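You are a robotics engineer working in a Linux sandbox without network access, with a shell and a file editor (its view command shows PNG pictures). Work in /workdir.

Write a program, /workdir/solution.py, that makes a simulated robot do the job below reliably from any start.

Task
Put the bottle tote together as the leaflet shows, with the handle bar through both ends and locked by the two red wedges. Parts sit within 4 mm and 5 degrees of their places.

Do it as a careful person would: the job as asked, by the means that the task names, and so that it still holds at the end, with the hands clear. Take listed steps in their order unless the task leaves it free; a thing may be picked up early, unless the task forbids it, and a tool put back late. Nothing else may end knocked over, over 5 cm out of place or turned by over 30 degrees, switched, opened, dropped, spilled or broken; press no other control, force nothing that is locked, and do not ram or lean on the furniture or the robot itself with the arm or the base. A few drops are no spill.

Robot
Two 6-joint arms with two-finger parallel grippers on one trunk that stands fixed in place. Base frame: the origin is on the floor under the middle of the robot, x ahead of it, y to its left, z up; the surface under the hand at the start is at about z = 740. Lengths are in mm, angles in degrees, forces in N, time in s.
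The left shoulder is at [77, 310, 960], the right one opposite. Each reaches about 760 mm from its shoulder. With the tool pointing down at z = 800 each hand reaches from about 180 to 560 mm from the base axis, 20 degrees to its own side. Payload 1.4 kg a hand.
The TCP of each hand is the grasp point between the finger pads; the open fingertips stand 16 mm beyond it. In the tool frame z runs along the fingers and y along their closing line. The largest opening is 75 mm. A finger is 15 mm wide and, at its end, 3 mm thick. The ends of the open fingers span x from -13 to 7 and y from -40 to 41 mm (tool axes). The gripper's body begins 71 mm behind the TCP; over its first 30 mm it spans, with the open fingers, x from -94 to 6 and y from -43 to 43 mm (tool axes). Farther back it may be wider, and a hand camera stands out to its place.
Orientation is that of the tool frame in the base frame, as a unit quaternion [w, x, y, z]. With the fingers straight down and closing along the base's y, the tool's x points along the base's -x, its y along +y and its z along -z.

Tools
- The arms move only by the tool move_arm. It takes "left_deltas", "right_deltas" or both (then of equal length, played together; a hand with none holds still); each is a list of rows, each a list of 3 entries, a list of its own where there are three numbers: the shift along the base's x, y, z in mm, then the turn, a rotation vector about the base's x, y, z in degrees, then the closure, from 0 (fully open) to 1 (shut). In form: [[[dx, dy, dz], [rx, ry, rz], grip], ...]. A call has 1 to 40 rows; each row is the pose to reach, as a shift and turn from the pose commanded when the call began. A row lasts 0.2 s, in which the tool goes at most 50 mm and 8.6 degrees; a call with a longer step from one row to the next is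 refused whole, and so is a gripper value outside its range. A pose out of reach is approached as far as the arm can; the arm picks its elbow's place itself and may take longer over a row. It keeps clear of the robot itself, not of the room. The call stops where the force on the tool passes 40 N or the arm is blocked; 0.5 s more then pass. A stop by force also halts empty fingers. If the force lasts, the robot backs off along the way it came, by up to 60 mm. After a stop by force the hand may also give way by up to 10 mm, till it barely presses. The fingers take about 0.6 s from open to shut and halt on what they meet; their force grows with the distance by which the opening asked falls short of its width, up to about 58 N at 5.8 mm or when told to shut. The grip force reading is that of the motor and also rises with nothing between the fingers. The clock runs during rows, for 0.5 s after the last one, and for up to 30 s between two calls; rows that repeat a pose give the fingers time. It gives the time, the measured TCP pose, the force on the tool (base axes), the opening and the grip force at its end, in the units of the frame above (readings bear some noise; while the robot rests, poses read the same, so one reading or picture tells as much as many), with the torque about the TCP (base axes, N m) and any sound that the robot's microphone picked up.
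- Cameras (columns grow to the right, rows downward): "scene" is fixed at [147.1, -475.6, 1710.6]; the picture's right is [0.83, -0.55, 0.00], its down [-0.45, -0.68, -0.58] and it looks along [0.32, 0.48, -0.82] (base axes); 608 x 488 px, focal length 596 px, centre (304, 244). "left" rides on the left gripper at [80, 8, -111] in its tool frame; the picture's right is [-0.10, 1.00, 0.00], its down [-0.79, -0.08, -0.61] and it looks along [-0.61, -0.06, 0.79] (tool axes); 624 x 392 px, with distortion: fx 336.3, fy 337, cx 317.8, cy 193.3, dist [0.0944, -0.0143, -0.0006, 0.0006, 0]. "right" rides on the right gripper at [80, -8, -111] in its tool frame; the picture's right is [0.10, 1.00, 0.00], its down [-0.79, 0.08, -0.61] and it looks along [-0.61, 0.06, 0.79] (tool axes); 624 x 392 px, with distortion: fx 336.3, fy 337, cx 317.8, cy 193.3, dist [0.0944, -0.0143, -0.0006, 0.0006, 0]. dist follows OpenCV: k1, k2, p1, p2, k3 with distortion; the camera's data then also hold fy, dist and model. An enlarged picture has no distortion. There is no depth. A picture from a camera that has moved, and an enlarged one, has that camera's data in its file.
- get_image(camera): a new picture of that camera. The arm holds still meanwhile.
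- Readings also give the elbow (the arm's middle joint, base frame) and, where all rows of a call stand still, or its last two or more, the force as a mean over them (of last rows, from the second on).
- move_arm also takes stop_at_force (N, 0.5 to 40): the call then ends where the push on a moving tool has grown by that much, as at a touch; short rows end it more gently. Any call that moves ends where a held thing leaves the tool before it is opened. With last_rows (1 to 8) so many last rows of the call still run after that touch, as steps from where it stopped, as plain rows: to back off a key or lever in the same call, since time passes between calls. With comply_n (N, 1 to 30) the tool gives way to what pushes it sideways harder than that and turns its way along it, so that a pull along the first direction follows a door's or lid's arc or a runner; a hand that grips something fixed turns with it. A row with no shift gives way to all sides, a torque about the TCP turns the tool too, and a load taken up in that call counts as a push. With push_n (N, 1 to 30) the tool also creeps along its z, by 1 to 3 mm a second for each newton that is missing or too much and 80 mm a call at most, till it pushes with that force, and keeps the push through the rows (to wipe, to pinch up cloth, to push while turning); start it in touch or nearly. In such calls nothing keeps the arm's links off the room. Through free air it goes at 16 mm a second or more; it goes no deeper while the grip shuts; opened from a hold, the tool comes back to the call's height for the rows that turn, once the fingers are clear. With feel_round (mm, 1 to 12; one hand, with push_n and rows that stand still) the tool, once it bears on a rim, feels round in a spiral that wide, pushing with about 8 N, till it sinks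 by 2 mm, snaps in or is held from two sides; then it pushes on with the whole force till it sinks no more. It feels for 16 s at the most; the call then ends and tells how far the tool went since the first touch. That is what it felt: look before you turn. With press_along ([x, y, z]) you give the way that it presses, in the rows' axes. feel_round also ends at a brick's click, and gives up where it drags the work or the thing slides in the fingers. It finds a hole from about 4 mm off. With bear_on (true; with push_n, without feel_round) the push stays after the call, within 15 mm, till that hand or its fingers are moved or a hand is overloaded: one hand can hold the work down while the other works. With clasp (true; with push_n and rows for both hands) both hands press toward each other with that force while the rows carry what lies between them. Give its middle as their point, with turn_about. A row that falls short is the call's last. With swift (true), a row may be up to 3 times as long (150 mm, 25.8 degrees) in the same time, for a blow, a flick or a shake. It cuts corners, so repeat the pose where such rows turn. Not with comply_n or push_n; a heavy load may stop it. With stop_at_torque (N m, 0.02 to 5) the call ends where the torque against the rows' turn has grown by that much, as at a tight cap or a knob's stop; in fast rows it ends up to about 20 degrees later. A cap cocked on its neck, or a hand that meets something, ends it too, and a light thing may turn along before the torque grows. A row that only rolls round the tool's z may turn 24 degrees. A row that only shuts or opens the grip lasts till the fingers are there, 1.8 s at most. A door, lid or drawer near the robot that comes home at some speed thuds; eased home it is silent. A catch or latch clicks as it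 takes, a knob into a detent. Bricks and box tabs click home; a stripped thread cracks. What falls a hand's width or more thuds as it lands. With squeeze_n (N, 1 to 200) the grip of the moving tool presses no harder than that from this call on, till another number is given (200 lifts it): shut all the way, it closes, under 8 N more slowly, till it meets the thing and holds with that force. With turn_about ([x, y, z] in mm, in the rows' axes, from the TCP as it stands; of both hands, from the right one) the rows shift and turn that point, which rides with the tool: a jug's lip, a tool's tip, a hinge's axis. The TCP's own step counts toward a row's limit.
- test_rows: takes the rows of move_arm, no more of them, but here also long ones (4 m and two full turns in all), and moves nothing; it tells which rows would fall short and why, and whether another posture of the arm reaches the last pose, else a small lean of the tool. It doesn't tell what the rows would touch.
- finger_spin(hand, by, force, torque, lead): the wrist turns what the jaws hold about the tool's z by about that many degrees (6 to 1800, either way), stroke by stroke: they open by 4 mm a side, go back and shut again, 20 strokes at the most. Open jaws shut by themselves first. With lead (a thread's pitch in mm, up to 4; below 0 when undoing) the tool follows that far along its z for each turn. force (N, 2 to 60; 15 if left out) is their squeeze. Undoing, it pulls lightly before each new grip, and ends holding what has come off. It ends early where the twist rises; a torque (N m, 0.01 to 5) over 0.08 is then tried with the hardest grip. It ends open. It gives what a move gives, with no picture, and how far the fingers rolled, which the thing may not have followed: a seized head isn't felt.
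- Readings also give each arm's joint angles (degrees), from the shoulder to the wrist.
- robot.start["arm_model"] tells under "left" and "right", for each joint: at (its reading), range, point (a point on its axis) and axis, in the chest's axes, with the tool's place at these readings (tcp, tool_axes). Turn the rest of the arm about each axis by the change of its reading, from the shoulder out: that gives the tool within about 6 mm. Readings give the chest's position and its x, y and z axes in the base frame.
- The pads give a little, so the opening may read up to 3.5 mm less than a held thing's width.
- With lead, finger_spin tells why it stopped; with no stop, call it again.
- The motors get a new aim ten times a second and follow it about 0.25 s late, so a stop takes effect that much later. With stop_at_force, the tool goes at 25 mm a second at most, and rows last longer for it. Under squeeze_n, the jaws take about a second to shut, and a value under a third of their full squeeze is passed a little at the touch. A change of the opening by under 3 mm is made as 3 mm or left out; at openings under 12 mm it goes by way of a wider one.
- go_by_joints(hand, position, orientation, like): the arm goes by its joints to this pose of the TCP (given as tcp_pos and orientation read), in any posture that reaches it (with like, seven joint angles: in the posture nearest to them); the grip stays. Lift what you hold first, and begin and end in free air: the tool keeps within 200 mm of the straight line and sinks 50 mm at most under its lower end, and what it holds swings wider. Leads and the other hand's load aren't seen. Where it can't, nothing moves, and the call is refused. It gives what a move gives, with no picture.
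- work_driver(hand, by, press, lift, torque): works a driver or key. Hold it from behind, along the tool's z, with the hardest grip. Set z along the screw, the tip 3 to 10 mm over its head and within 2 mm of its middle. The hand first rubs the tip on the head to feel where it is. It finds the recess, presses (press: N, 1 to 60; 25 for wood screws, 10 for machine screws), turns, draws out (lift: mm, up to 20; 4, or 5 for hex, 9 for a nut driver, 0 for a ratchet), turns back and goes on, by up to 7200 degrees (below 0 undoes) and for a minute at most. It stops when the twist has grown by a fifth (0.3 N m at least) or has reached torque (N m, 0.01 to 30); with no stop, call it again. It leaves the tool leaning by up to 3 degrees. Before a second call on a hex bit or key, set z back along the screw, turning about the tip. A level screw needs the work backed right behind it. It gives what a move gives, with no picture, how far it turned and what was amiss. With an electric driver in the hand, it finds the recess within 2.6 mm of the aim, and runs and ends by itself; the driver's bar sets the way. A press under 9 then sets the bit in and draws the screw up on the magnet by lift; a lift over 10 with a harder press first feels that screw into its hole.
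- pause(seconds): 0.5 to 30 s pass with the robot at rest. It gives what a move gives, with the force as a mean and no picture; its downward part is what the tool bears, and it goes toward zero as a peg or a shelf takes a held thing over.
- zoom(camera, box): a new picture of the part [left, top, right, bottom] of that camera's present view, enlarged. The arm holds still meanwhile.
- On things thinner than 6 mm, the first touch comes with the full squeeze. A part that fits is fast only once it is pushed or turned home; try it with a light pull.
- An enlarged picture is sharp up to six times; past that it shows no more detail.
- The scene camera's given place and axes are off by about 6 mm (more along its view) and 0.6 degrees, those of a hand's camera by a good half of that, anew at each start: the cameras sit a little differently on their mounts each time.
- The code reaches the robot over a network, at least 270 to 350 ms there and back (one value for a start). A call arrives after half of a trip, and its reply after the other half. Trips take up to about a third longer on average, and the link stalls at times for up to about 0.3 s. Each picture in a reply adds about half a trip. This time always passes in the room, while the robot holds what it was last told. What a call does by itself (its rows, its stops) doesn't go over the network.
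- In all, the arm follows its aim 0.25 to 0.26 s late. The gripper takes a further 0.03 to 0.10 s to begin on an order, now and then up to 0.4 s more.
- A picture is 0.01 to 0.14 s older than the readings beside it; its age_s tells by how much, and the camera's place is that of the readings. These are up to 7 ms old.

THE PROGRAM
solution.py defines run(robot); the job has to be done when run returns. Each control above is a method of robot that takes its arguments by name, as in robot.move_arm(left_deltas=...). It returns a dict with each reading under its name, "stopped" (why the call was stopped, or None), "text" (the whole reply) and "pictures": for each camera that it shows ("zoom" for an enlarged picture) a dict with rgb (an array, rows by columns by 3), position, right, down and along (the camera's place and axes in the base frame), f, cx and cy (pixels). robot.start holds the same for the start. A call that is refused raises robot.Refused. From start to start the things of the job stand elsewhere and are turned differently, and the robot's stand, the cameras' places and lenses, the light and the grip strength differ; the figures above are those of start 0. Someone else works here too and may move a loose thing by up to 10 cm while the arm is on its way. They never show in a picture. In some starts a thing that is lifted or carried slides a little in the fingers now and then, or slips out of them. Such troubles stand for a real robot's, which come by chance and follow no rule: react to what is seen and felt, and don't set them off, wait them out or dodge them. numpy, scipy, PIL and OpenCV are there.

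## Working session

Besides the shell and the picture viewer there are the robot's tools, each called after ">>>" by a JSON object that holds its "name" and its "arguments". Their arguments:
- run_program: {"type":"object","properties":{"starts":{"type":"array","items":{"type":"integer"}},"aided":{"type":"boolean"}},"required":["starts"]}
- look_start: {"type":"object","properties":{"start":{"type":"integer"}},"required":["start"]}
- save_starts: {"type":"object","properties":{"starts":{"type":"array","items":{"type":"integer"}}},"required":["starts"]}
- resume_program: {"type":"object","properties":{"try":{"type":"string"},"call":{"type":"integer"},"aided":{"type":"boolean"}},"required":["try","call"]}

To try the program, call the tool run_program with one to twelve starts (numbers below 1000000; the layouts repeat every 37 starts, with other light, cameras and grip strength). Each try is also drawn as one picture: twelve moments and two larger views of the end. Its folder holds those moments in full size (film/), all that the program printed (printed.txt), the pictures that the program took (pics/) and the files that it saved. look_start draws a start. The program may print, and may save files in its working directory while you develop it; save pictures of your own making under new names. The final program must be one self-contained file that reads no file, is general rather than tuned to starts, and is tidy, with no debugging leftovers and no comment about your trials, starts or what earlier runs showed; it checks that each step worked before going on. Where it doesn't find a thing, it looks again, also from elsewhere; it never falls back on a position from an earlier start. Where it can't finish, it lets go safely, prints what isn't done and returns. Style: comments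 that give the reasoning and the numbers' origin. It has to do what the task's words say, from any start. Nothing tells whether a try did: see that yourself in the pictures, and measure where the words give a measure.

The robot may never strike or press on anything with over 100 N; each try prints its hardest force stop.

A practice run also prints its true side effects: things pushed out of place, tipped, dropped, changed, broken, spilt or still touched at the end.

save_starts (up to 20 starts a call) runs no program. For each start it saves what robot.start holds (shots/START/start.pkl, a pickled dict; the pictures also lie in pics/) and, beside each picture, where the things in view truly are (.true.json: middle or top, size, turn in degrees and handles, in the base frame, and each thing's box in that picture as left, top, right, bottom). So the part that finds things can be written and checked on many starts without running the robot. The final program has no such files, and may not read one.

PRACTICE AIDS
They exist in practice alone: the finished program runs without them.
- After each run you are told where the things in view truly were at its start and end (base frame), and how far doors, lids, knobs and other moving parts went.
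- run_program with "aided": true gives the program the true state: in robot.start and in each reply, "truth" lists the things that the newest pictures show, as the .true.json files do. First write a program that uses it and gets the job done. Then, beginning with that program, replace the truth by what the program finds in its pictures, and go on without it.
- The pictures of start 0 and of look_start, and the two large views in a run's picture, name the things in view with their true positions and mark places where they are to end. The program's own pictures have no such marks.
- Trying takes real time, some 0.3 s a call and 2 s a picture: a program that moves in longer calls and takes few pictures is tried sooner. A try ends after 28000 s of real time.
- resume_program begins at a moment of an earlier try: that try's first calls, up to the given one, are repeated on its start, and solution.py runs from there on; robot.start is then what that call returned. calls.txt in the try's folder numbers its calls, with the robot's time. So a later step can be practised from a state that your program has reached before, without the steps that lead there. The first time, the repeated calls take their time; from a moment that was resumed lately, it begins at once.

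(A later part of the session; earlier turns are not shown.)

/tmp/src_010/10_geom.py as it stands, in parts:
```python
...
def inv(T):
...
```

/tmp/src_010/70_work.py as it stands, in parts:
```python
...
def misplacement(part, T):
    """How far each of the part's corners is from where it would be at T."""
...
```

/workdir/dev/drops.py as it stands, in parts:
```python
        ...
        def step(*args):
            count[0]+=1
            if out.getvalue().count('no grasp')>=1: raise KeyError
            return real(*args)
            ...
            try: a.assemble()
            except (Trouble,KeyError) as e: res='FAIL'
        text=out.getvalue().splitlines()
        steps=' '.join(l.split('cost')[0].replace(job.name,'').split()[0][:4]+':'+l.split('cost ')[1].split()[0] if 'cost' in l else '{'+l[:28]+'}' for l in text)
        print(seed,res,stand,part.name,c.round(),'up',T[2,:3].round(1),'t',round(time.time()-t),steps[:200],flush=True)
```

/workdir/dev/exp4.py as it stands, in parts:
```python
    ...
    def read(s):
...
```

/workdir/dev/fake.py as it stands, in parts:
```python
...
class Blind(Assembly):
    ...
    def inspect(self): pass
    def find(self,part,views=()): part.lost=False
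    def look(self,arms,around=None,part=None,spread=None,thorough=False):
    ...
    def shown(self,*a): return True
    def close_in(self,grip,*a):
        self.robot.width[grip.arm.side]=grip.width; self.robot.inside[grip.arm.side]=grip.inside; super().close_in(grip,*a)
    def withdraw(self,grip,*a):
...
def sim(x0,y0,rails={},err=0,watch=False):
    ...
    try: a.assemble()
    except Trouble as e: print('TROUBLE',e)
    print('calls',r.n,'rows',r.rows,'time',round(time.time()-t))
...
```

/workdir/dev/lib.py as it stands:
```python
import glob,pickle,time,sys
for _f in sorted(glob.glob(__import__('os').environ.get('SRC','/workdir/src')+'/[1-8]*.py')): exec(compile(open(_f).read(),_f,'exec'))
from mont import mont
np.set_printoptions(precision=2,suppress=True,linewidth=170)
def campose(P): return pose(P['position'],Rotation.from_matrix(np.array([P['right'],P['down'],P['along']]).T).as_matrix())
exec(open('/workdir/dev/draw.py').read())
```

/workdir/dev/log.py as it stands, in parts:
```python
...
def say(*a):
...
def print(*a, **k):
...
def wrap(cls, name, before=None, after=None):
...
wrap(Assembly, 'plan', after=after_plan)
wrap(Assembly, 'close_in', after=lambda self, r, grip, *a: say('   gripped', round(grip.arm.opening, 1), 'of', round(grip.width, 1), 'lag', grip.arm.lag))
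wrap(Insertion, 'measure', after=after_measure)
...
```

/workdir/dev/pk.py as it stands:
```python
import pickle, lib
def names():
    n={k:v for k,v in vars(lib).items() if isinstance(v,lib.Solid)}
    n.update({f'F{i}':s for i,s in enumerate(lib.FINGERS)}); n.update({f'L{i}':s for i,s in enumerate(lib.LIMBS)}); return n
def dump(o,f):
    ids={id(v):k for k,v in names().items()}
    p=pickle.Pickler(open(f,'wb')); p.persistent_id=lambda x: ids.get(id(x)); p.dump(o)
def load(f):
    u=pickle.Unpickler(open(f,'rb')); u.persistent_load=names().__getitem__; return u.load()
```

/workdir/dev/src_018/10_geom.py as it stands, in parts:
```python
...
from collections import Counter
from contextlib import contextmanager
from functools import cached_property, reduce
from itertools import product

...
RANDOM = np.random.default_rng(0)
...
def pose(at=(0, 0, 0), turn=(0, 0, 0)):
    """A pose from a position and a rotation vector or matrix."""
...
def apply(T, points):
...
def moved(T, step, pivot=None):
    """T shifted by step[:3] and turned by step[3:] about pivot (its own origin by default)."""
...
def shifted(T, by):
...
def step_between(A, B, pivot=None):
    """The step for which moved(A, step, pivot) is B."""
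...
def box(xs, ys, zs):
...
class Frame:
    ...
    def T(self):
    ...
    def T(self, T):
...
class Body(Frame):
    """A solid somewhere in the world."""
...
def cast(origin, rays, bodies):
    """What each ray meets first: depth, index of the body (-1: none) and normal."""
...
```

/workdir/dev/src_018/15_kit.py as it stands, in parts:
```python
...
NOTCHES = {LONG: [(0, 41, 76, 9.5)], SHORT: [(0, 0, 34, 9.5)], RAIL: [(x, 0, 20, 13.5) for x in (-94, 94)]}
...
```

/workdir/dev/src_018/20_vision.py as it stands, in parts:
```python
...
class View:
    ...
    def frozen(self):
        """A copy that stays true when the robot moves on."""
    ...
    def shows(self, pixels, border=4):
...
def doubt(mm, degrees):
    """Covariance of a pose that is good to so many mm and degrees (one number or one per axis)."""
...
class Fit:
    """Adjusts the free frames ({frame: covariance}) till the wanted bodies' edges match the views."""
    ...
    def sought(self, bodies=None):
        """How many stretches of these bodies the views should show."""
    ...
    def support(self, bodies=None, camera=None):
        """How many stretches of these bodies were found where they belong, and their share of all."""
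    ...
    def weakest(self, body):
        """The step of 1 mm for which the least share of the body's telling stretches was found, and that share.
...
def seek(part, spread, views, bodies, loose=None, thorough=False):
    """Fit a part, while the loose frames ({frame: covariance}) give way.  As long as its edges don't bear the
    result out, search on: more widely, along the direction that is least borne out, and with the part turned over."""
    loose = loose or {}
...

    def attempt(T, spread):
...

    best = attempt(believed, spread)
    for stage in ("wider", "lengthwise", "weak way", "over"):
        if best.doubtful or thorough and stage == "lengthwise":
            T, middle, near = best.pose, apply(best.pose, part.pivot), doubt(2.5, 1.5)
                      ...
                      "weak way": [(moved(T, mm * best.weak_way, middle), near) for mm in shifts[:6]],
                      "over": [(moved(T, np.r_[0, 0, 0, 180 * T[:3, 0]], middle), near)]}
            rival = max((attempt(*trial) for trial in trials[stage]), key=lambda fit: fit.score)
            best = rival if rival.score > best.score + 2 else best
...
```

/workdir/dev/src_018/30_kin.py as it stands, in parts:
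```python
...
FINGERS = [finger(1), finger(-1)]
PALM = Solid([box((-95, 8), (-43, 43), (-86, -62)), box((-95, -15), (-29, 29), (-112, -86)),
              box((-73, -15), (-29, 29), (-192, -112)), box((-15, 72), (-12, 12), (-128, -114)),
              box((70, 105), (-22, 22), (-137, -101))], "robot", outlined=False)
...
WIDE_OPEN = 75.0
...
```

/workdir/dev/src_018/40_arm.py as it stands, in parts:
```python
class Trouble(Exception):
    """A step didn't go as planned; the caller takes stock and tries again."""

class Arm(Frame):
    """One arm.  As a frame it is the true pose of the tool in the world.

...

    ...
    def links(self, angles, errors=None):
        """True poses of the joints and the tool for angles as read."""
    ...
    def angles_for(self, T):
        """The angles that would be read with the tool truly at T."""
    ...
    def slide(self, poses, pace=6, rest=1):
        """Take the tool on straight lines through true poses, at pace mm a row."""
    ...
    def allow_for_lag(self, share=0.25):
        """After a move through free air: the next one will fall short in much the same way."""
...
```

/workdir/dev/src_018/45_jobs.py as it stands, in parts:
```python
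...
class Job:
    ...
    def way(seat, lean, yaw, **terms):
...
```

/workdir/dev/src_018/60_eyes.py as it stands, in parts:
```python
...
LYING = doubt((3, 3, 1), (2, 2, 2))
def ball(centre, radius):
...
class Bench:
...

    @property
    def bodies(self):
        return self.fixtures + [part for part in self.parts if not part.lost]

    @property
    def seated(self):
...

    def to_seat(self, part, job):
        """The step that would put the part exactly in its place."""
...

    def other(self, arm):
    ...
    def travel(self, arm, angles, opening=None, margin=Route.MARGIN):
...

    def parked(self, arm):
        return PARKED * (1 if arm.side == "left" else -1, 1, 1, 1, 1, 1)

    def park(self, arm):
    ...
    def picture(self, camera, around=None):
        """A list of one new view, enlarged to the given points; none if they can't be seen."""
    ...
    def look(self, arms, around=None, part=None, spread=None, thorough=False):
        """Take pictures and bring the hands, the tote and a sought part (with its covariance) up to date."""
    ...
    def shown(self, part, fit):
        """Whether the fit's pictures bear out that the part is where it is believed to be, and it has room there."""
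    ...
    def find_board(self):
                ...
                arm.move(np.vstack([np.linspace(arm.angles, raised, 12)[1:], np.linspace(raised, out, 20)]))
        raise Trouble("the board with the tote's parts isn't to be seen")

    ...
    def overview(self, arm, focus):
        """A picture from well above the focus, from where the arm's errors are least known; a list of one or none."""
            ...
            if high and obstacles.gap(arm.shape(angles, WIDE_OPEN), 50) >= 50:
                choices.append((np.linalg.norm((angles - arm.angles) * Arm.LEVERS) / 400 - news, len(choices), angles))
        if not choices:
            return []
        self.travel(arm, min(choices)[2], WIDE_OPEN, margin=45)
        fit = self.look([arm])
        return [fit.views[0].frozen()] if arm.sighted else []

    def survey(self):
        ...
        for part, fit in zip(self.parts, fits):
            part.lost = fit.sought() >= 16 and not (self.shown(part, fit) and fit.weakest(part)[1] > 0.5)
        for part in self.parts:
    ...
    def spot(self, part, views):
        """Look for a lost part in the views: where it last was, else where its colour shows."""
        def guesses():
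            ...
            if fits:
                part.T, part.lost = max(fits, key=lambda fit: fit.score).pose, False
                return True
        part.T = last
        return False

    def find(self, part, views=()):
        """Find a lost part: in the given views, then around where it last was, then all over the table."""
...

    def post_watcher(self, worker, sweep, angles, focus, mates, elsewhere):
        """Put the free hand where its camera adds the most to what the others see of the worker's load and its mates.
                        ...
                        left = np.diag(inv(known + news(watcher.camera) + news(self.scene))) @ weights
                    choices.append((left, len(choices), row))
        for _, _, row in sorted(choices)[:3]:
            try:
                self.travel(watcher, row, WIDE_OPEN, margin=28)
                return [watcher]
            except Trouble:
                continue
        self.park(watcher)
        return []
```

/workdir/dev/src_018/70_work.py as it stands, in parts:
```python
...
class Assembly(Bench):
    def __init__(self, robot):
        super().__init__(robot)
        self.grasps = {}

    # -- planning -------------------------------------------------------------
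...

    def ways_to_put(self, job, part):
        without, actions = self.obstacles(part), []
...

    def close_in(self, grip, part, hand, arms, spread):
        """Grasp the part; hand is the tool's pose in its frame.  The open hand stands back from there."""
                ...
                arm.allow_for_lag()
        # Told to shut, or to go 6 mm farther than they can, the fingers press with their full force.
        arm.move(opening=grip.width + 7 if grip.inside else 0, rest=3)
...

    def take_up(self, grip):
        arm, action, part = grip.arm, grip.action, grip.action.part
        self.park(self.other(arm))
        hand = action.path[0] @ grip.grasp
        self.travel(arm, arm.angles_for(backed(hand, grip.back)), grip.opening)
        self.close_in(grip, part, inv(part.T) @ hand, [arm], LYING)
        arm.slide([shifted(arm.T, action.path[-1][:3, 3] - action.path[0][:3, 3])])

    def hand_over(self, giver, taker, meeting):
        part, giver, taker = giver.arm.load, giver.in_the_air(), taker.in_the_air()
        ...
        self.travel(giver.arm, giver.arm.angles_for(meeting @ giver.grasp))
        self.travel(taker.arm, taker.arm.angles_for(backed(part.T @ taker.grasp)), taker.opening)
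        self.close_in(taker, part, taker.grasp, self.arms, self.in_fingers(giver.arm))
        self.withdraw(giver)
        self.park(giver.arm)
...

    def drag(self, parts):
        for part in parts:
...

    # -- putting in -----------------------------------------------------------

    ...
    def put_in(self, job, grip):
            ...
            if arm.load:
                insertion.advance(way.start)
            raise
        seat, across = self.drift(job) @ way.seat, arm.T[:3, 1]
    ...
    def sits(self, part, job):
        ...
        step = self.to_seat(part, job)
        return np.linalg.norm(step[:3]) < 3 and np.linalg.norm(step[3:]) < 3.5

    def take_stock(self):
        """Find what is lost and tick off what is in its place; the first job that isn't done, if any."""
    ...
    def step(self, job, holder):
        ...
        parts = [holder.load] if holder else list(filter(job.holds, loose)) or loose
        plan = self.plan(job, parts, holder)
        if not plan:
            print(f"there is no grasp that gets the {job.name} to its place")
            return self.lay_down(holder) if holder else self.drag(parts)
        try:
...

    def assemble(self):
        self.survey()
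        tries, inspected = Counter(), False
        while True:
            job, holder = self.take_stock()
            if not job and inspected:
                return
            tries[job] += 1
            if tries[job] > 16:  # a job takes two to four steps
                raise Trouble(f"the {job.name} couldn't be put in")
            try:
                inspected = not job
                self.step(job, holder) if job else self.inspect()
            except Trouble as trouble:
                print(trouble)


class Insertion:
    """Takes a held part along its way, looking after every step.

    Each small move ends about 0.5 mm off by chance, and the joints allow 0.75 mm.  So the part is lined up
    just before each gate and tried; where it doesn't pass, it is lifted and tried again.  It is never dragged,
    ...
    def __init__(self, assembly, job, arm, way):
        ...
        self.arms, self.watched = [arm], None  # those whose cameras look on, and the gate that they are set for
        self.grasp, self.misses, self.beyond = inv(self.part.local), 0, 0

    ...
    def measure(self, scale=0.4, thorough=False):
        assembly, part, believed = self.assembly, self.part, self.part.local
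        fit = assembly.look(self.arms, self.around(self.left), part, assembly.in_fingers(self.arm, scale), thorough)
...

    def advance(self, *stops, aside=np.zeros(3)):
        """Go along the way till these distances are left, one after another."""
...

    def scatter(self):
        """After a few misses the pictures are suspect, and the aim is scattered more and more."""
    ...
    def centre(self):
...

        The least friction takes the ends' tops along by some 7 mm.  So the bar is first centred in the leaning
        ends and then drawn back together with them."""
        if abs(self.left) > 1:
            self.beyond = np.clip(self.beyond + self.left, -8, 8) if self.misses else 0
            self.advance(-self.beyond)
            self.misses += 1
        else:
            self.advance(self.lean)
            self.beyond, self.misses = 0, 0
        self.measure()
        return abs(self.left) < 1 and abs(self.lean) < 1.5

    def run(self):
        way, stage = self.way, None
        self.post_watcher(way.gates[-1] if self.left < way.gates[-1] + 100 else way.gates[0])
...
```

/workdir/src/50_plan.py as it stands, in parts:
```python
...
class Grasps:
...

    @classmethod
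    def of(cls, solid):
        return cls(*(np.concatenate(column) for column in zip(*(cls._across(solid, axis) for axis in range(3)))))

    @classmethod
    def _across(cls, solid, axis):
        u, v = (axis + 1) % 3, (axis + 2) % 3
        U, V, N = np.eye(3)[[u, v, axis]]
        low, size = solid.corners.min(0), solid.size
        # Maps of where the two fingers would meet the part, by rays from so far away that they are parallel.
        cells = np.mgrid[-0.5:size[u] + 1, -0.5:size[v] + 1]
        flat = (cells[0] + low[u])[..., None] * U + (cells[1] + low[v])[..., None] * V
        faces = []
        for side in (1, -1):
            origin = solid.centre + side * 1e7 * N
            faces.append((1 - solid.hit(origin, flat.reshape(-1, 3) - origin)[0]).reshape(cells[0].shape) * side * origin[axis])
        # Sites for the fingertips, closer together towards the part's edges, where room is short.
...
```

```bash
cd /workdir && python3 - <<'E'
import re
def sub(f,a,b,n=1):
    s=open(f).read(); assert s.count(a)==n,(f,a,s.count(a)); open(f,'w').write(s.replace(a,b))
W='src/70_work.py'; EY='src/60_eyes.py'; V='src/20_vision.py'; A='src/40_arm.py'
sub(A,'''class Arm(Frame):
    """One arm.''','''class DeadEnd(Exception):
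    """There is nothing left to try."""


class Arm(Frame):
    """One arm.''')
# pivoted parts
sub(V,'''    best = attempt(believed, spread)
    for stage in ("wider", "lengthwise", "weak way", "over"):''','''    best = attempt(believed, spread)
    pads = part.parent and part.parent.T @ pose(6 * Z)
    for stage in ["wider", "lengthwise", "weak way", "over"] + ["swung"] * bool(part.parent and thorough):''')
sub(V,'''                      "over": [(moved(T, np.r_[0, 0, 0, 180 * T[:3, 0]], middle), near)]}
            rival = max((attempt(*trial) for trial in trials[stage]), key=lambda fit: fit.score)''','''                      "over": [(moved(T, np.r_[0, 0, 0, 180 * T[:3, 0]], middle), near)],
                      "swung": ((moved(believed, np.r_[0, 0, 0, angle * pads[:3, 1]], pads[:3, 3]), 3 * spread)
                                for angle in range(-90, 91, 15))}
            rival = max((attempt(*trial) for trial in trials[stage]), key=lambda fit: fit.score)''')
sub(V,'''    pads = part.parent and part.parent.T @ pose(6 * Z)
''','''    pads = (part.parent or part).T @ pose(6 * Z)  # about which a held part can swing
''')
sub(V,'''search on: more widely, along the direction that is least borne out, and with the part turned over."""''','''search on: more widely, along the direction that is least borne out, with the part turned over,
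    and swung round in the fingers."""''')
sub(EY,'''            part.lost = fit.sought() >= 16 and not''','''            part.lost |= fit.sought() >= 16 and not''')
sub(EY,'''        raise Trouble("the board with the tote's parts isn't to be seen")''','''        raise DeadEnd("the board with the tote's parts isn't to be seen")''')
sub(W,'''    def close_in(self, grip''','''    def see_load(self, arms, around, grasp, room, scale, thorough):
        """Measure how the first arm's load lies in its fingers.  room: how far the hand's body may be from where
        the planned grasp puts it."""
        arm, part, believed = arms[0], arms[0].load, arms[0].load.local
        if not self.shown(part, self.look(arms, around, part, self.in_fingers(arm, scale), thorough)):
            part.local = believed
            raise Trouble(f"the {part.name} can't be made out in the hand")
        if np.abs(apply(inv(part.local), PALM.corners) - apply(grasp, PALM.corners)).max() > room:
            raise Trouble(f"the {part.name} has slid in the fingers")

    def close_in(self, grip''')
sub(W,'''        self.travel(taker.arm, taker.arm.angles_for(backed(part.T @ taker.grasp)), taker.opening)
''','''        # Face to face, both hands will see a plate edge-on; so the taker first has a look from the side.
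        watchers = self.post_watcher(giver.arm, [giver.arm.angles], giver.arm.angles, part.centre)
        self.see_load([giver.arm, *watchers], ball(part.centre, part.solid.radius + 30), giver.grasp, 14, 1.5, True)
        self.travel(taker.arm, taker.arm.angles_for(backed(part.T @ taker.grasp)), taker.opening)
''')
sub(EY,'def post_watcher(self, worker, sweep, angles, focus, mates, elsewhere):','def post_watcher(self, worker, sweep, angles, focus, mates=(), elsewhere=False):')
s=open(W).read()
a=s.index('        assembly, part, believed = self.assembly, self.part, self.part.local'); b=s.index('    def advance(self')
s=s[:a]+'''        self.assembly.see_load(self.arms, self.around(self.left), self.grasp, 20, scale, thorough)

'''+s[b:]
open(W,'w').write(s)
sub(W,'''                insertion.advance(way.start)
''','''                insertion.retreat()
''')
sub(W,'''    def scatter(self):''','''    def retreat(self):
        if self.left < self.way.gates[0]:
            self.advance(self.way.start)
        else:
            self.arm.slide([shifted(self.arm.T, -10 * self.way.heading)])

    def scatter(self):''')
s=open(W).read()
a=s.index('        The least friction takes the ends'); b=s.index('    def run(self):\n        way, stage')
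s=s[:a]+'''        The least friction takes the ends' tops along by some 7 mm.  So the bar is first centred in the leaning
        ends and then drawn back together with them.  Where it sticks, it is nudged harder and harder."""
        before, near = self.left, min(1 + 0.06 * self.misses, 1.5)
        if abs(before) > near:
            self.advance(-self.nudge, 0)
        else:
            self.advance(self.lean)
        self.measure()
        self.misses += 1
        stuck = abs(before) > near and self.left / before > 0.5
        self.nudge = np.clip(self.nudge + 0.8 * self.left, -9, 9) if stuck else 0
        return abs(self.left) < near and abs(self.lean) < 1.5 * near

'''+s[b:]
s=s.replace("self.grasp, self.misses, self.beyond = inv(self.part.local), 0, 0","self.grasp, self.misses, self.nudge = inv(self.part.local), 0, 0")
open(W,'w').write(s)
E
cat /tmp/a19.txt /tmp/a4.txt /tmp/a11.txt
```

```text
117 rail 2 False [ -25. -280.   20.]
118 rail 2 True [  69.29 -290.47   44.58]
112 rail 2 False [ -25. -280.   20.]
113 rail 2 False [ -25. -280.   20.]
117 rail 2 False [ -25. -280.   20.]
118 rail 2 True [ 100.17 -321.28   26.98]
109 rail 1 True [-115.13 -183.39   19.03]
110 rail 2 False [ -25. -280.   20.]
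111 rail 2 False [ -25. -280.   20.]
```

```bash
cd /workdir && cat > dev/t40.py <<'E'
from lib import *
import pk
g=sys.modules['lib'].__dict__; exec(open('/workdir/dev/log.py').read(),g)
for f in sys.argv[1:]:
    d=pk.load(f'/tmp/spots/{f}.pk'); part=Body('p',d['solid'],d['after']); bodies=d['bodies']+[part]
    fit=Fit(d['views'],bodies,{part:doubt(3,3)},[part],search=False)
    print(f,part.centre,fit.support(),'w',round(fit.weakest(part)[1],2),'sd',np.sqrt(np.diag(fit.cover)),[(v.camera.name[0],fit.support([part],v.camera)[0]) for v in d['views']])
    g['save_fit'](fit,f'/tmp/{f}.jpg')
E
unset SRC; export OMP_NUM_THREADS=1; python3 dev/t40.py 018_start19_118 018_start4_118 018_start11_109
```

```text
018_start19_118 [  69.3 -290.2   44.3] (33, np.float64(0.9705882352941176)) w 0.71 sd [1.2 2.8 2.7 1.5 2.2 0.8] [('s', 16), ('s', 17)]
018_start4_118 [ 100.2 -320.9   26.8] (32, np.float64(0.9696969696969697)) w 0.86 sd [1.3 2.7 2.6 1.6 2.6 0.6] [('s', 10), ('s', 10), ('l', 2), ('s', 0), ('s', 10)]
018_start11_109 [-115.2 -183.4   19.1] (44, np.float64(0.9166666666666666)) w 0.74 sd [0.4 0.2 0.7 0.5 0.5 0.2] [('l', 24), ('s', 20)]
```

```bash
cd /workdir && cat > dev/t40.py <<'E'
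from lib import *
import pk
for f in sys.argv[1:]:
    d=pk.load(f'/tmp/spots/{f}.pk'); part=Body('p',d['solid'],d['after']); bodies=d['bodies']+[part]
    for views in [d['views']]+[[v] for v in d['views']]:
        part.T=d['after']
        fit=Fit(views,bodies,{part:doubt(15,15)},[part],search=False)
        print(f,part.centre,fit.support()[0],'sd',np.sqrt(np.diag(fit.cover)),[v.camera.name[0] for v in views])
E
export OMP_NUM_THREADS=1; python3 dev/t40.py 018_start19_118 018_start4_118 018_start11_109 018_start11_115
```

```text
018_start19_118 [  69.38 -289.72   43.68] 31 sd [ 4.77 13.27 12.01  7.97  5.21  3.05] ['s', 's']
018_start19_118 [  69.06 -291.22   45.15] 17 sd [ 4.59 10.15 10.54  1.58  5.14  1.79] ['s']
018_start19_118 [  69.18 -290.99   44.87] 17 sd [ 5.11 13.42 13.34  7.03  5.55  2.08] ['s']
018_start4_118 [ 100.27 -316.65   22.85] 31 sd [ 5.26 12.76 12.38  7.47  7.26  1.51] ['s', 's', 'l', 's', 's']
018_start4_118 [ 101.14 -320.23   24.03] 9 sd [ 6.35 13.63 13.    8.15 11.11  2.2 ] ['s']
018_start4_118 [ 101.17 -320.21   24.  ] 9 sd [ 6.34 13.63 13.01  8.15 11.09  2.19] ['s']
018_start4_118 [ 100.66 -321.23   27.2 ] 3 sd [ 6.89 13.78 13.57  8.44 13.33  2.86] ['l']
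018_start4_118 [ 100.17 -321.28   26.98] 0 sd [15. 15. 15. 15. 15. 15.] ['s']
018_start4_118 [ 101.13 -320.27   24.14] 9 sd [ 6.34 13.63 13.    8.16 11.05  2.19] ['s']
018_start11_109 [-115.19 -183.38   19.07] 44 sd [0.4  0.23 0.76 0.53 0.51 0.16] ['l', 's']
018_start11_109 [-115.39 -183.32   19.08] 24 sd [1.43 1.17 2.71 1.81 1.01 0.33] ['l']
018_start11_109 [-114.46 -182.77   18.07] 19 sd [ 3.25  5.11 12.71  1.14  3.42  1.64] ['s']
018_start11_115 [ 106.81 -366.86   46.75] 37 sd [ 4.53  4.3  11.55  2.88  0.77  1.14] ['s', 's', 'l', 's', 's']
018_start11_115 [ 107.59 -368.88   43.75] 8 sd [ 5.16  9.13 13.61  7.7   1.6   2.89] ['s']
018_start11_115 [ 107.97 -366.63   43.62] 10 sd [ 5.15  7.94 13.6   7.05  1.58  2.58] ['s']
018_start11_115 [ 108.45 -366.63   42.37] 0 sd [15. 15. 15. 15. 15. 15.] ['l']
018_start11_115 [ 108.45 -366.63   42.37] 0 sd [15. 15. 15. 15. 15. 15.] ['s']
018_start11_115 [ 109.12 -369.91   40.51] 12 sd [ 5.15  5.93 12.93  4.01  1.02  1.47] ['s']
```

```bash
cd /workdir && python3 - <<'E'
def sub(f,a,b,n=1):
    s=open(f).read(); assert s.count(a)==n,(f,a,s.count(a)); open(f,'w').write(s.replace(a,b))
def cut(f,a,b,new):
    s=open(f).read(); i=s.index(a); j=s.index(b,i); open(f,'w').write(s[:i]+new+s[j:])
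W='src/70_work.py'; EY='src/60_eyes.py'
sub(EY,'''        """Look for a lost part in the views: where it last was, else where its colour shows."""''','''        """Whether the views show a lost part, where it last was or else where its colour shows.

        It stays lost as long as they leave its distance open, as a far camera does on its own."""''')
sub(EY,'''                part.T, part.lost = max(fits, key=lambda fit: fit.score).pose, False
                return True
''','''                part.T = best = max(fits, key=lambda fit: fit.score).pose
                part.lost = np.diag(Fit(views, bodies, {part: doubt(15, 15)}, [part], search=False).cover)[:3].max() > 3.5 ** 2
                part.T = best
                return True
''')
cut(EY,'    def find(self','    def post_watcher','''    def views_of(self, focus):
        """New views of a place on the table from every camera that is free."""
        views = []
        for arm in sorted(self.arms, key=lambda arm: np.linalg.norm(arm.links(arm.angles)[0][:3, 3] - focus)):
            if not arm.load:
                self.park(self.other(arm))
                views += self.overview(arm, focus)
        return views + [view.frozen() for view in self.picture(self.scene, ball(focus, 220))]

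    def find(self, part, views=()):
        """Search for a lost part: in the given views, then around where it was last seen, then all over the table."""
        views, places = list(views), [part.centre] * 2 + list(box((0, -160, 130), (0, -300, 300), (0,)))
        for _ in range(len(places) + 3):
            if views and self.spot(part, views[-14:]):
                places.insert(0, part.centre)
            if not part.lost or not places:
                break
            views += self.views_of(places.pop(0) * (1, 1, 0))
        return not part.lost

''')
sub(EY,'''        if not choices:
            return []
        self.travel(arm, min(choices)[2], WIDE_OPEN, margin=45)
        fit = self.look([arm])
        return [fit.views[0].frozen()] if arm.sighted else []
''','''        if not self.go_to_first(arm, choices, 45):
            return []
        fit = self.look([arm])
        return [fit.views[0].frozen()] if arm.sighted else []
''')
sub(EY,'''        for _, _, row in sorted(choices)[:3]:
            try:
                self.travel(watcher, row, WIDE_OPEN, margin=28)
                return [watcher]
            except Trouble:
                continue
''','''        if self.go_to_first(watcher, choices, 28):
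            return [watcher]
''')
sub(EY,'''    def parked(self, arm):''','''    def go_to_first(self, arm, choices, margin):
        """Take an empty hand to the cheapest of some (cost, joint angles) that it can get to; whether it did."""
        for _, angles in sorted(choices, key=lambda choice: choice[0])[:3]:
            with suppress(Trouble):
                self.travel(arm, angles, WIDE_OPEN, margin)
                return True
        return False

    def parked(self, arm):''')
sub(EY,"/ 400 - news, len(choices), angles))","/ 400 - news, angles))")
sub(EY,"choices.append((left, len(choices), row))","choices.append((left, row))")
sub('src/10_geom.py','from contextlib import contextmanager','from contextlib import contextmanager, suppress')
sub(W,'''        self.grasps = {}
''','''        self.grasps, self.missing = {}, set()  # the grasps of each solid; the parts that a search hasn't found
''')
cut(W,'    def take_stock(self','        plan = self.plan(job','''    def loose(self, job):
        return [part for part in self.parts if part.solid is job.solid and part not in self.seated]

    def take_stock(self):
        """Search for what is lost and tick off what is in its place; the first job that isn't done, if any."""
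        for part in self.parts:
            # A loaded hand can't search and hides much, so only the tote's own parts are looked for meanwhile.
            urgent = not self.holder or any(job.part is part for job in self.jobs)
            if part.lost and urgent and part not in self.missing and not self.find(part):
                self.missing.add(part)
        for job in self.jobs:
            job.part = next((part for part in self.bodies if part.solid is job.solid and self.sits(part, job)), None)
        job = next((job for job in self.jobs if not job.part), None)
        # What hid a missing part may have gone into the tote by the time that it is needed.
        if job and not self.holder and all(part.lost for part in self.loose(job)) and not any(map(self.find, self.loose(job))):
            raise DeadEnd(f"the {job.name} is nowhere to be seen")
        return job

    def step(self, job):
        """Take up, pass on or put in a part for the job."""
        holder, loose = self.holder, [part for part in self.loose(job) if not part.lost]
        if holder and holder.load not in loose:
            return self.lay_down(holder)
        parts = [holder.load] if holder else list(filter(job.holds, loose)) or loose
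''')
sub(W,'''        return np.linalg.norm(step[:3]) < 3 and np.linalg.norm(step[3:]) < 3.5''','''        return part.parent is None and np.linalg.norm(step[:3]) < 3 and np.linalg.norm(step[3:]) < 3.5''')
cut(W,'    def assemble(self):','class Insertion','''    def assemble(self):
        steps, surveyed, inspected = Counter(), False, False
        for _ in range(120):
            try:
                if not surveyed:
                    self.survey()
                    surveyed = True
                job = self.take_stock()
                if not job and inspected:
                    return
                steps[job] += 1
                if job and steps[job] > 16:  # a job takes two to four
                    raise DeadEnd(f"the {job.name} couldn't be put in")
                inspected = not job
                self.step(job) if job else self.inspect()
            except Trouble as trouble:
                print(trouble)
        raise DeadEnd("too much went wrong")


''')
sub(W,'''    except Trouble as trouble:
        print(f"Not finished: {trouble}.''','''    except DeadEnd as reason:
        print(f"Not finished: {reason}.''')
sub(EY,'''    def to_seat(self''','''    @property
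    def holder(self):
        return next((arm for arm in self.arms if arm.load), None)

    def to_seat(self''')
E
grep -n "holder" src/15_kit.py; sed -i 's/def find(self,part,views=()): part.lost=False/def find(self,part,views=()): part.lost=False; return True/; s/except Trouble as e: print/except DeadEnd as e: print/' dev/fake.py; sed -i 's/except (Trouble,KeyError)/except (DeadEnd,KeyError)/' dev/drops.py; OMP_NUM_THREADS=1 python3 dev/fake.py 525 0 | cut -c1-120; cat dev/t35.py
```

```text
41:def holder(name):
48:HOLDERS = Solid([strip for name in list(STORED)[:6] for strip in holder(name)]
525 0
   end take left far end cost 1.8 act 0.0 at [-19.   0. 107.] z [ 0.94  0.   -0.34] x [-0.3  0.  -0.9] open 34 t 1.1
   end put  left far end cost 1.9 act 0.0 at [-19.   0. 107.] z [ 0.94  0.   -0.34] x [-0.3 -0.  -0.9] open 29 t 0.3
   end take left near end cost 1.9 act 0.0 at [-19.   0. 107.] z [ 0.94  0.   -0.34] x [-0.3  0.  -0.9] open 34 t 0.4
   end put  left near end cost 1.8 act 0.0 at [-19.   0. 107.] z [ 0.94 -0.   -0.34] x [-0.3 -0.  -0.9] open 29 t 0.3
   long divider take right long divider cost 4.0 act 0.0 at [44.  0. 83.] z [-0.17 -0.   -0.98] x [ 1.   0.  -0.2] open 
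   long divider put  right long divider cost 8.1 act 2.5 at [44. -0. 83.] z [-0.17  0.   -0.98] x [ 1.  -0.  -0.2] open 
   short divider take left short divider cost 1.8 act 0.0 at [-28.   0.  58.] z [ 0.64  0.   -0.77] x [-0.8  0.  -0.6] o
   short divider put  left short divider cost 2.0 act 0.0 at [-28.  -0.  58.] z [ 0.64 -0.   -0.77] x [-0.8  0.  -0.6] o
   rail take right rail 2 cost 1.6 act 0.0 at [ 0.  0. 44.] z [ 0.  0. -1.] x [ 1. -0.  0.] open 32 t 5.8
   rail pass left rail 2 cost 7.4 act 1.0 at [-122.    0.   13.] z [ 0.94  0.   -0.34] x [-0.3  0.  -0.9] open 26 t 1.7
   rail put  left rail 2 cost 6.7 act 1.0 at [-122.    0.   13.] z [ 0.94 -0.   -0.34] x [-0.3  0.  -0.9] open 27 t 0.9
   rail take right rail 1 cost 2.3 act 0.0 at [-16.   0.  45.] z [-0.5  -0.   -0.87] x [ 0.9  0.  -0.5] open 32 t 4.0
   rail put  right rail 1 cost 1.7 act 0.0 at [-16.  -0.  45.] z [-0.5   0.   -0.87] x [ 0.9  0.  -0.5] open 27 t 2.9
   handle bar take right bar cost 6.2 act 4.0 at [ 0.  0. 27.] z [ 0.  0. -1.] x [-1.  0. -0.] open 42 t 10.7
   handle bar pass left bar cost 6.2 act 0.0 at [125.   2.  11.] z [-0.77 -0.64 -0.  ] x [-0.6  0.8  0. ] open 38 t 1.8
   handle bar put  left bar cost 5.5 act 0.0 at [125.   2.  11.] z [-0.77 -0.64  0.  ] x [-0.6  0.8 -0. ] open 39 t 1.6
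   wedge take left wedge 2 cost 2.0 act 0.0 at [-2.  0. 66.] z [ 0.94  0.   -0.34] x [-0.3  0.  -0.9] open 34 t 1.2
   wedge put  left wedge 2 cost 1.5 act 0.0 at [-2. -0. 66.] z [ 0.94  0.   -0.34] x [-0.3  0.  -0.9] open 29 t 0.4
   wedge take left wedge 1 cost 1.6 act 0.0 at [-3.  0. 67.] z [ 0.64  0.   -0.77] x [-0.8  0.  -0.6] open 34 t 0.6
   wedge put  left wedge 1 cost 1.9 act 0.0 at [-3. -0. 67.] z [ 0.64  0.   -0.77] x [-0.8  0.  -0.6] open 29 t 0.3
calls 160 rows 1668 time 50
from drops import *
for seed in eval(sys.argv[1]):
    a,part,job,stand=case(seed); g=Grasps.of(job.solid); acts=a.ways_to_take(part,False)
    print(seed,part.name,part.centre.round(),'x',part.T[:3,0].round(1),'y',part.T[:3,1].round(1),'z',part.T[:3,2].round(1))
    for arm in a.arms:
      for gg in [g]+([Grasps.in_notches(job.solid)] if job.solid in NOTCHES else []):
        o=Options(arm,gg,acts,mm=.3 if gg.inside else 1); sl=o.shortlist(36)
        print('  ',arm.side,gg.inside,'guessable',np.isfinite(o.guess).sum(),'shortlist',len(sl),[(x.grasp[:3,3].round().tolist(),x.grasp[:3,2].round(1).tolist(),round(x.width),round(x.cost)) for x in sl[:3]])
```

```bash
cd /workdir && export OMP_NUM_THREADS=1; (timeout 560 python3 dev/drops.py 100 130 "[7,8]" > /tmp/d1.txt 2>&1 &) ; timeout 560 python3 dev/drops.py 130 160 "[7,8]" > /tmp/d2.txt 2>&1; sleep 5; cat /tmp/d1.txt /tmp/d2.txt | grep -c " ok "; cat /tmp/d1.txt /tmp/d2.txt | grep -v " ok " | cut -c1-130
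```

```text
30
104 FAIL (475, 50) wedge 2 [-35.  59.  46.] up [-0.7 -0.  -0.7] t 1 {there is no grasp that gets }
105 FAIL (475, 0) wedge 1 [-79. 210.  12.] up [ 0.8 -0.6 -0. ] t 1 {there is no grasp that gets }
106 FAIL (475, 0) wedge 2 [ 49. 144.   6.] up [-0. -1.  0.] t 1 {there is no grasp that gets }
109 FAIL (525, 0) wedge 1 [ 15. 226.   6.] up [ 0.  1. -0.] t 1 {there is no grasp that gets }
111 FAIL (475, 0) wedge 1 [-36.  56.  29.] up [-1. -0.  0.] t 1 {there is no grasp that gets }
113 FAIL (475, 0) wedge 1 [-113.  111.   -4.] up [-1. -0. -0.] t 1 {there is no grasp that gets }
116 FAIL (475, 0) wedge 2 [ 30. -50.  29.] up [ 1. -0.  0.] t 1 {there is no grasp that gets }
118 FAIL (475, 0) wedge 2 [125. -87.   6.] up [-0. -1.  0.] t 1 {there is no grasp that gets }
119 FAIL (475, 0) wedge 1 [-115.  180.   -4.] up [ 1. -0.  0.] t 1 {there is no grasp that gets }
122 FAIL (525, 50) wedge 2 [102. 131.   6.] up [-0. -1.  0.] t 1 {there is no grasp that gets }
124 FAIL (525, 50) wedge 2 [  13. -164.    6.] up [-0.  1.  0.] t 1 {there is no grasp that gets }
126 FAIL (475, 0) wedge 2 [-50. -43.  24.] up [-0. -1.  0.] t 1 {there is no grasp that gets }
128 FAIL (475, 50) wedge 2 [ 37. -58.  24.] up [ 0. -1. -0.] t 1 {there is no grasp that gets }
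129 FAIL (525, 0) wedge 1 [-48. 288.   6.] up [ 0. -1. -0.] t 1 {there is no grasp that gets }
132 FAIL (525, 50) wedge 2 [122.  40.   6.] up [-0. -1. -0.] t 1 {there is no grasp that gets }
133 FAIL (475, 0) wedge 1 [148. 163.   6.] up [-0. -1. -0.] t 1 {there is no grasp that gets }
134 FAIL (475, 50) wedge 2 [ 38. 324.   6.] up [0. 1. 0.] t 3 take:4.7 {there is no grasp that gets }
135 FAIL (475, 0) wedge 1 [ -8. 146.  11.] up [ 1. -0.  0.] t 1 {there is no grasp that gets }
137 FAIL (475, 0) wedge 1 [-61. 159.   6.] up [ 0. -1.  0.] t 1 {there is no grasp that gets }
139 FAIL (475, 0) wedge 1 [-43. 353.  11.] up [-1. -0.  0.] t 1 {there is no grasp that gets }
140 FAIL (525, 0) wedge 2 [-35. -27.  44.] up [ 0.4  0.7 -0.6] t 1 {there is no grasp that gets }
141 FAIL (475, 0) wedge 1 [ 79. 133.  11.] up [-1. -0.  0.] t 1 {there is no grasp that gets }
145 FAIL (475, 0) wedge 1 [ 43. 324.   6.] up [-0. -1. -0.] t 1 {there is no grasp that gets }
150 FAIL (475, 0) wedge 2 [34. 40. 24.] up [-0. -1. -0.] t 1 {there is no grasp that gets }
152 FAIL (475, 50) wedge 2 [ 35. -50.  24.] up [ 0. -1. -0.] t 1 {there is no grasp that gets }
153 FAIL (475, 50) wedge 1 [-38. -59.  24.] up [-0. -1.  0.] t 1 {there is no grasp that gets }
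154 FAIL (475, 0) wedge 2 [37. 22. 46.] up [-0.  -0.7 -0.7] t 1 {there is no grasp that gets }
155 FAIL (475, 0) wedge 1 [  8. 291.   6.] up [-0.  1. -0.] t 1 {there is no grasp that gets }
156 FAIL (525, 100) wedge 2 [-38. 440.  -9.] up [-0.  1.  0.] t 1 {there is no grasp that gets }
159 FAIL (525, 50) wedge 1 [  6. 281.  11.] up [-1.  0.  0.] t 1 {there is no grasp that gets }
```

```bash
cd /workdir && python3 - <<'E'
def sub(f,a,b,n=1):
    s=open(f).read(); assert s.count(a)==n,(f,a,s.count(a)); open(f,'w').write(s.replace(a,b))
def cut(f,a,b,new):
    s=open(f).read(); i=s.index(a); j=s.index(b,i); open(f,'w').write(s[:i]+new+s[j:])
W='src/70_work.py'; P='src/50_plan.py'
sub(P,'''    @classmethod
    def held_by(cls, arm):''','''    @classmethod
    def on_top(cls, part):
        """For dragging a part: the shut fingertips, slanting any way, just above the middle of its upper side."""
        eye, offsets = apply(part.T, part.solid.filling.mean(0)) + 1e5 * Z, box(*[(-0.3, 0, 0.3)] * 2, (0,))
        rays = part.solid.radius * offsets - 1e5 * Z
        reach = cast(eye, rays, [part])[0]
        found = []
        for R in Rotation.random(2000, random_state=1).as_matrix():
            tip = min(FINGERS[0].corners @ R.T, FINGERS[1].corners @ R.T, key=lambda corners: corners[:, 2].min())
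            found += [(inv(part.T) @ pose(eye + far * ray + 3 * Z - tip[tip[:, 2].argmin()], R), 0,
                       20 * np.linalg.norm(offset) + 6 * (1 + R[2, 2]))
                      for far, ray, offset in zip(reach, rays, offsets) if R[2, 2] < -0.25 and np.isfinite(far)]
        return cls(*map(np.array, zip(*found)), inside=True)

    @classmethod
    def held_by(cls, arm):''')
cut(W,'    def close_in(self, grip','        # Told to shut','''    def reach_for(self, grip, part, hand, arms, spread):
        """Look at the part from where the hand stands back, and go in to hand, the tool's pose in the part's frame."""
        arm, believed = grip.arm, part.T
        around = np.vstack([ball(apply(part.T, hand[:3, 3]), 100), apply(part.T, part.solid.corners)])
        if not self.shown(part, self.look(arms, around, part, spread, thorough=True)):
            part.T, part.lost = believed, part.parent is None
            raise Trouble(f"the {part.name} isn't where it was")
        if np.abs(misplacement(part, believed)).max() > 12:
            raise Trouble(f"the {part.name} has moved")
        for by in (grip.back - 8, 12, 0, 0):
            goal = backed(part.T @ hand, by)
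            if np.linalg.norm(step_between(arm.T, goal)[:3]) > 1.2:
                arm.slide([goal], pace=8)
                arm.allow_for_lag()

    def go_to(self, grip):
        """Bring the hand to the beginning of an action on a part that lies about."""
        arm, part, hand = grip.arm, grip.action.part, grip.action.path[0] @ grip.grasp
        self.park(self.other(arm))
        self.travel(arm, arm.angles_for(backed(hand, grip.back)), grip.opening)
        self.reach_for(grip, part, inv(part.T) @ hand, [arm], LYING)

    def shut(self, grip, part):
        arm = grip.arm
''')
cut(W,'    def take_up(self, grip):','    def hand_over','''    def take_up(self, grip):
        path = grip.action.path
        self.go_to(grip)
        self.shut(grip, grip.action.part)
        grip.arm.slide([shifted(grip.arm.T, path[-1][:3, 3] - path[0][:3, 3])])

''')
sub(W,'''        self.close_in(taker, part, taker.grasp, self.arms, self.in_fingers(giver.arm))
''','''        self.reach_for(taker, part, taker.grasp, self.arms, self.in_fingers(giver.arm))
        self.shut(taker, part)
''')
cut(W,'    def drag(self, parts):','    # -- putting in','''    def drag(self, part):
        """Draw a part that can't be grasped to where it can, with the shut fingertips pressed on its top."""
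        actions, tips = self.ways_to_drag(part), Grasps.on_top(part)
        grips = [grip for arm in self.arms if actions for grip in Options(arm, tips, actions).shortlist(1)]
        if grips:
            grip = min(grips, key=lambda grip: grip.cost)
            arm, path = grip.arm, grip.action.path
            self.go_to(grip)
            part.lost = True
            # 15 mm beyond the touch, the soft arm presses with some 3 N.
            pressing = shifted(arm.T, -18 * Z)
            arm.slide([pressing, shifted(pressing, path[-1][:3, 3] - path[0][:3, 3])], pace=4, rest=3)
            arm.slide([shifted(arm.T, 8 * Z)])
            self.withdraw(grip)
        part.lost = True

''')
sub(W,'''    def ways_to_put(self''','''    def ways_to_drag(self, part):
        """The straight ways along which the part can slide that end where it has the most and the best grasps."""
        without, actions = self.obstacles(part), []
        obstacles = (self.obstacles(), without)
        grasps = [self.grasps[part.solid]] + ([Grasps.in_notches(part.solid)] if part.solid in NOTCHES else [])

        def free(T):
            return without.gap([(part.solid, shifted(T, 3 * Z))], 1) > -1

        for heading in Rotation.from_euler("Z", np.arange(0, 360, 15)[:, None], degrees=True).apply(X):
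            path = list(takewhile(free, (shifted(part.T, mm * heading) for mm in range(0, 161, 10))))
            for count in range(len(path), 2, -5):
                *_, end = takewhile(free, (shifted(path[count - 1], -mm * Z) for mm in range(0, 100, 3)))
                take = Action(part, [shifted(end, 3 * Z), shifted(end, 40 * Z)], obstacles, (22,), 0)
                ease = sum(np.exp(-Options(arm, kind, [take]).guess / 3).sum() for arm in self.arms for kind in grasps)
                actions.append(Action(part, path[:count], obstacles, (0,), count / 5 - 2 * np.log(ease + 1e-3)))
        return sorted(actions, key=lambda action: action.cost)[:12]

    def ways_to_put(self''')
sub(W,"self.drag(parts)","self.drag(parts[RANDOM.integers(len(parts))])")
sub('src/10_geom.py','from itertools import product','from itertools import product, takewhile')
sub('dev/log.py',"wrap(Assembly, 'close_in',","wrap(Assembly, 'go_to', before=lambda self, g: g.width or say('DRAG', g.arm.side, g.action.part.name, g.action.path[-1][:3, 3] - g.action.path[0][:3, 3], 'z', (g.action.path[0] @ g.grasp)[:3, 2].round(2).tolist(), 'cost %.1f' % g.cost))\nwrap(Assembly, 'shut',")
sub('dev/fake.py',"    def close_in(self,grip,*a):","""    def go_to(self,g):
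        super().go_to(g)
        if not g.width:
            p=g.action.part; d=g.action.path[-1][:3,3]-g.action.path[0][:3,3]; print('drag',d.round(),'cost %.1f'%g.cost); T=shifted(p.T,d); o=self.obstacles(p)
            while o.gap([(p.solid,shifted(T,-Z))],1)>-.3: T=shifted(T,-Z)
            p.T=T
    def shut(self,grip,*a):""")
sub('dev/fake.py',"super().close_in(grip,*a)","super().shut(grip,*a)")
sub('dev/drops.py',"count('no grasp')>=1","count('no grasp')>=3")
sub('dev/drops.py',"'{'+l[:28]+'}'","'{'+l[:12]+'}'")
E
export OMP_NUM_THREADS=1; (timeout 560 python3 dev/drops.py "[104,105,106,109,111,113,116,118,119,122,124,126,128,129,132]" "[7,8]" > /tmp/d1.txt 2>&1 &) ; timeout 560 python3 dev/drops.py "[133,134,135,137,139,140,141,145,150,152,153,154,155,156,159]" "[7,8]" > /tmp/d2.txt 2>&1; sleep 5;  cat /tmp/d1.txt /tmp/d2.txt | sed 's/  */ /g; s/{there is no }/NG/g' | cut -c1-150
```

```text
104 ok (475, 50) rail 1 [ -88. -166. 5.] up [ 0. -1. -0.] t 26 take:3.3 pass:2.1 put:2.0
105 ok (475, 0) bar [ -9. -212. 11.] up [-0. 0. -1.] t 15 take:2.5 pass:5.5 put:5.2
106 ok (475, 0) wedge 2 [ 49. 144. 6.] up [-0. -1. 0.] t 8 NG drag:-1.0 take:5.0 pass:2.0 put:1.3
109 ok (525, 0) near end [-21. 157. 57.] up [-0.5 0.9 -0.1] t 2 take:4.9 put:2.3
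111 ok (475, 0) short divider [-108. -33. 14.] up [-0.3 -0.9 0.2] t 3 take:4.0 pass:2.0 put:1.9
113 ok (475, 0) rail 1 [-138. 4. -10.] up [0. 1. 0.] t 16 take:7.7 pass:2.0 put:2.0
116 ok (475, 0) wedge 1 [ 45. 164. 6.] up [ 0. 1. -0.] t 1 take:5.2 put:2.5
118 ok (475, 0) near end [121. 137. 19.] up [ 0.1 -1. -0. ] t 8 NG drag:-0.3 take:5.4 pass:3.3 put:3.3
119 ok (475, 0) long divider [ -6. -187. 39.] up [-0.2 0.9 0.3] t 18 take:7.7 pass:4.2 put:3.8
122 ok (525, 50) rail 1 [ -23. -148. 11.] up [ 0. -0.9 -0.3] t 19 notc:5.8 pass:1.9 put:1.8
124 ok (525, 50) wedge 2 [ 13. -164. 6.] up [-0. 1. 0.] t 9 NG drag:-2.4 take:3.1 put:1.9
126 ok (475, 0) far end [-25. -49. 24.] up [ 0. -1. -0.] t 2 take:6.6 put:2.4
128 ok (475, 50) long divider [-40. -13. 22.] up [0. 1. 0.] t 25 NG drag:-2.1 notc:8.7 pass:3.1 put:2.7
129 ok (525, 0) short divider [ 5. 172. 22.] up [-0. -1. -0.] t 3 notc:8.9 pass:2.6 put:2.5
132 ok (525, 50) bar [ 111. -206. 19.] up [-0.1 -1. 0.1] t 12 take:1.5 pass:6.8 put:6.1
133 ok (475, 0) wedge 2 [136. -41. 6.] up [-0. -1. -0.] t 4 NG drag:6.1 take:7.2 put:2.1
134 ok (475, 50) wedge 1 [-15. 353. 6.] up [0. 1. 0.] t 8 NG drag:-2.9 take:2.7 pass:2.1 put:1.4
135 ok (475, 0) far end [ 32. -41. 24.] up [-0. 1. -0.] t 2 take:8.0 put:2.2
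137 ok (475, 0) long divider [-160. -111. -11.] up [ 0. -1. -0.] t 14 notc:9.4 pass:4.4 put:4.0
139 ok (475, 0) rail 2 [ 13. -299. 23.] up [ 0. 1. -0.] t 19 take:2.9 pass:6.1 put:5.7
140 ok (525, 0) rail 1 [-130. -80. 13.] up [-0.2 1. -0.1] t 26 take:2.6 pass:2.1 put:2.1
141 ok (475, 0) bar [ 77. -266. 25.] up [-0.1 0.1 -1. ] t 19 take:2.2 pass:5.6 put:5.3
145 FAIL (475, 0) near end [ 64. 252. 19.] up [ 0.2 -1. -0. ] t 21 NG drag:1.3 NG drag:0.7 NG drag:1.1
150 ok (475, 0) bar [ 89. -303. 11.] up [-0. 0. 1.] t 5 take:5.1 put:6.9
152 ok (475, 50) wedge 1 [ 62. 167. 6.] up [-0. -1. -0.] t 8 NG drag:-1.1 take:4.5 pass:2.1 put:1.4
153 ok (475, 50) far end [-28. -46. 24.] up [ 0. -1. 0.] t 3 take:8.1 pass:2.3 put:2.0
154 ok (475, 0) near end [ 18. 119. 24.] up [-0. -1. 0.] t 15 NG drag:-3.6 take:4.4 put:2.2
155 ok (475, 0) long divider [ 61. -279. 25.] up [ 0.2 -1. 0. ] t 20 notc:10.1 pass:1.0 pass:4.9 put:4.5
156 ok (525, 100) short divider [-50. 231. 22.] up [ 0. 1. -0.] t 6 take:4.5 pass:2.3 put:2.1
159 ok (525, 50) bar [ 161. -251. 22.] up [ 0.1 -0. -1. ] t 9 take:1.7 pass:8.4 put:7.8
```

```bash
cd /workdir && export OMP_NUM_THREADS=1; (timeout 560 python3 dev/drops.py "[104,105,109,111,113,116,118,119,122,126,128,129,132]" 0 "[7,8]" > /tmp/d1.txt 2>&1 &) ; timeout 560 python3 dev/drops.py "[133,134,135,137,139,140,141,145,150,152,153,154,155,156,159]" 0 "[7,8]" > /tmp/d2.txt 2>&1; sleep 5;  cat /tmp/d1.txt /tmp/d2.txt | sed 's/  */ /g; s/{there is no }/NG/g' | cut -c1-150
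```

```text
104 FAIL (475, 50) wedge 2 [-35. 59. 46.] up [-0.7 -0. -0.7] t 6 NG NG NG
105 ok (475, 0) wedge 1 [-79. 210. 12.] up [ 0.8 -0.6 -0. ] t 21 NG drag:-2.5 take:5.8 put:2.4
109 ok (525, 0) wedge 1 [ 15. 226. 6.] up [ 0. 1. -0.] t 5 NG drag:-2.3 take:3.0 put:2.3
111 FAIL (475, 0) wedge 1 [-36. 56. 29.] up [-1. -0. 0.] t 7 NG NG NG
113 ok (475, 0) wedge 1 [-113. 111. -4.] up [-1. -0. -0.] t 12 NG drag:-7.4 take:2.1 put:2.5
116 FAIL (475, 0) wedge 2 [ 30. -50. 29.] up [ 1. -0. 0.] t 5 NG NG NG
118 ok (475, 0) wedge 2 [125. -87. 6.] up [-0. -1. 0.] t 5 NG drag:2.3 take:5.3 pass:2.0 put:1.4
119 ok (475, 0) wedge 1 [-115. 180. -4.] up [ 1. -0. 0.] t 16 NG drag:-7.6 take:2.1 put:2.3
122 ok (525, 50) wedge 2 [102. 131. 6.] up [-0. -1. 0.] t 7 NG drag:0.9 take:5.6 pass:2.0 put:1.3
126 ok (475, 0) wedge 2 [-50. -43. 24.] up [-0. -1. 0.] t 6 NG drag:4.6 take:7.4 pass:2.0 put:1.3
128 FAIL (475, 50) wedge 2 [ 37. -58. 24.] up [ 0. -1. -0.] t 6 NG NG NG
129 ok (525, 0) wedge 1 [-48. 288. 6.] up [ 0. -1. -0.] t 7 NG drag:-4.7 take:2.0 put:2.3
132 FAIL (525, 50) wedge 2 [122. 40. 6.] up [-0. -1. -0.] t 7 NG NG NG
133 ok (475, 0) wedge 1 [148. 163. 6.] up [-0. -1. -0.] t 6 NG drag:0.2 take:4.7 put:3.0
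134 ok (475, 50) wedge 2 [ 38. 324. 6.] up [0. 1. 0.] t 7 NG drag:-0.8 take:5.3 pass:2.9 put:2.0
135 ok (475, 0) wedge 1 [ -8. 146. 11.] up [ 1. -0. 0.] t 7 NG drag:-6.1 take:2.5 pass:2.0 put:1.3
137 ok (475, 0) wedge 1 [-61. 159. 6.] up [ 0. -1. 0.] t 8 NG drag:-3.6 take:2.7 pass:2.0 put:1.4
139 ok (475, 0) wedge 1 [-43. 353. 11.] up [-1. -0. 0.] t 6 NG drag:-5.5 take:3.4 put:2.5
140 FAIL (525, 0) wedge 2 [-35. -27. 44.] up [ 0.4 0.7 -0.6] t 5 NG NG NG
141 ok (475, 0) wedge 1 [ 79. 133. 11.] up [-1. -0. 0.] t 7 NG drag:-5.2 take:3.7 pass:2.0 put:1.4
145 ok (475, 0) wedge 1 [ 43. 324. 6.] up [-0. -1. -0.] t 11 NG drag:-4.7 take:4.9 put:2.5
150 FAIL (475, 0) wedge 2 [34. 40. 24.] up [-0. -1. -0.] t 5 NG NG NG
152 FAIL (475, 50) wedge 2 [ 35. -50. 24.] up [ 0. -1. -0.] t 6 NG NG NG
153 FAIL (475, 50) wedge 1 [-38. -59. 24.] up [-0. -1. 0.] t 7 NG NG NG
154 FAIL (475, 0) wedge 2 [37. 22. 46.] up [-0. -0.7 -0.7] t 3 NG NG NG
155 ok (475, 0) wedge 1 [ 8. 291. 6.] up [-0. 1. -0.] t 7 NG drag:-2.9 take:2.8 put:2.3
156 ok (525, 100) wedge 2 [-38. 440. -9.] up [-0. 1. 0.] t 11 NG drag:-2.0 take:5.2 pass:2.0 put:1.3
159 ok (525, 50) wedge 1 [ 6. 281. 11.] up [-1. 0. 0.] t 7 NG drag:-5.8 take:3.3 pass:2.6 put:1.7
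```

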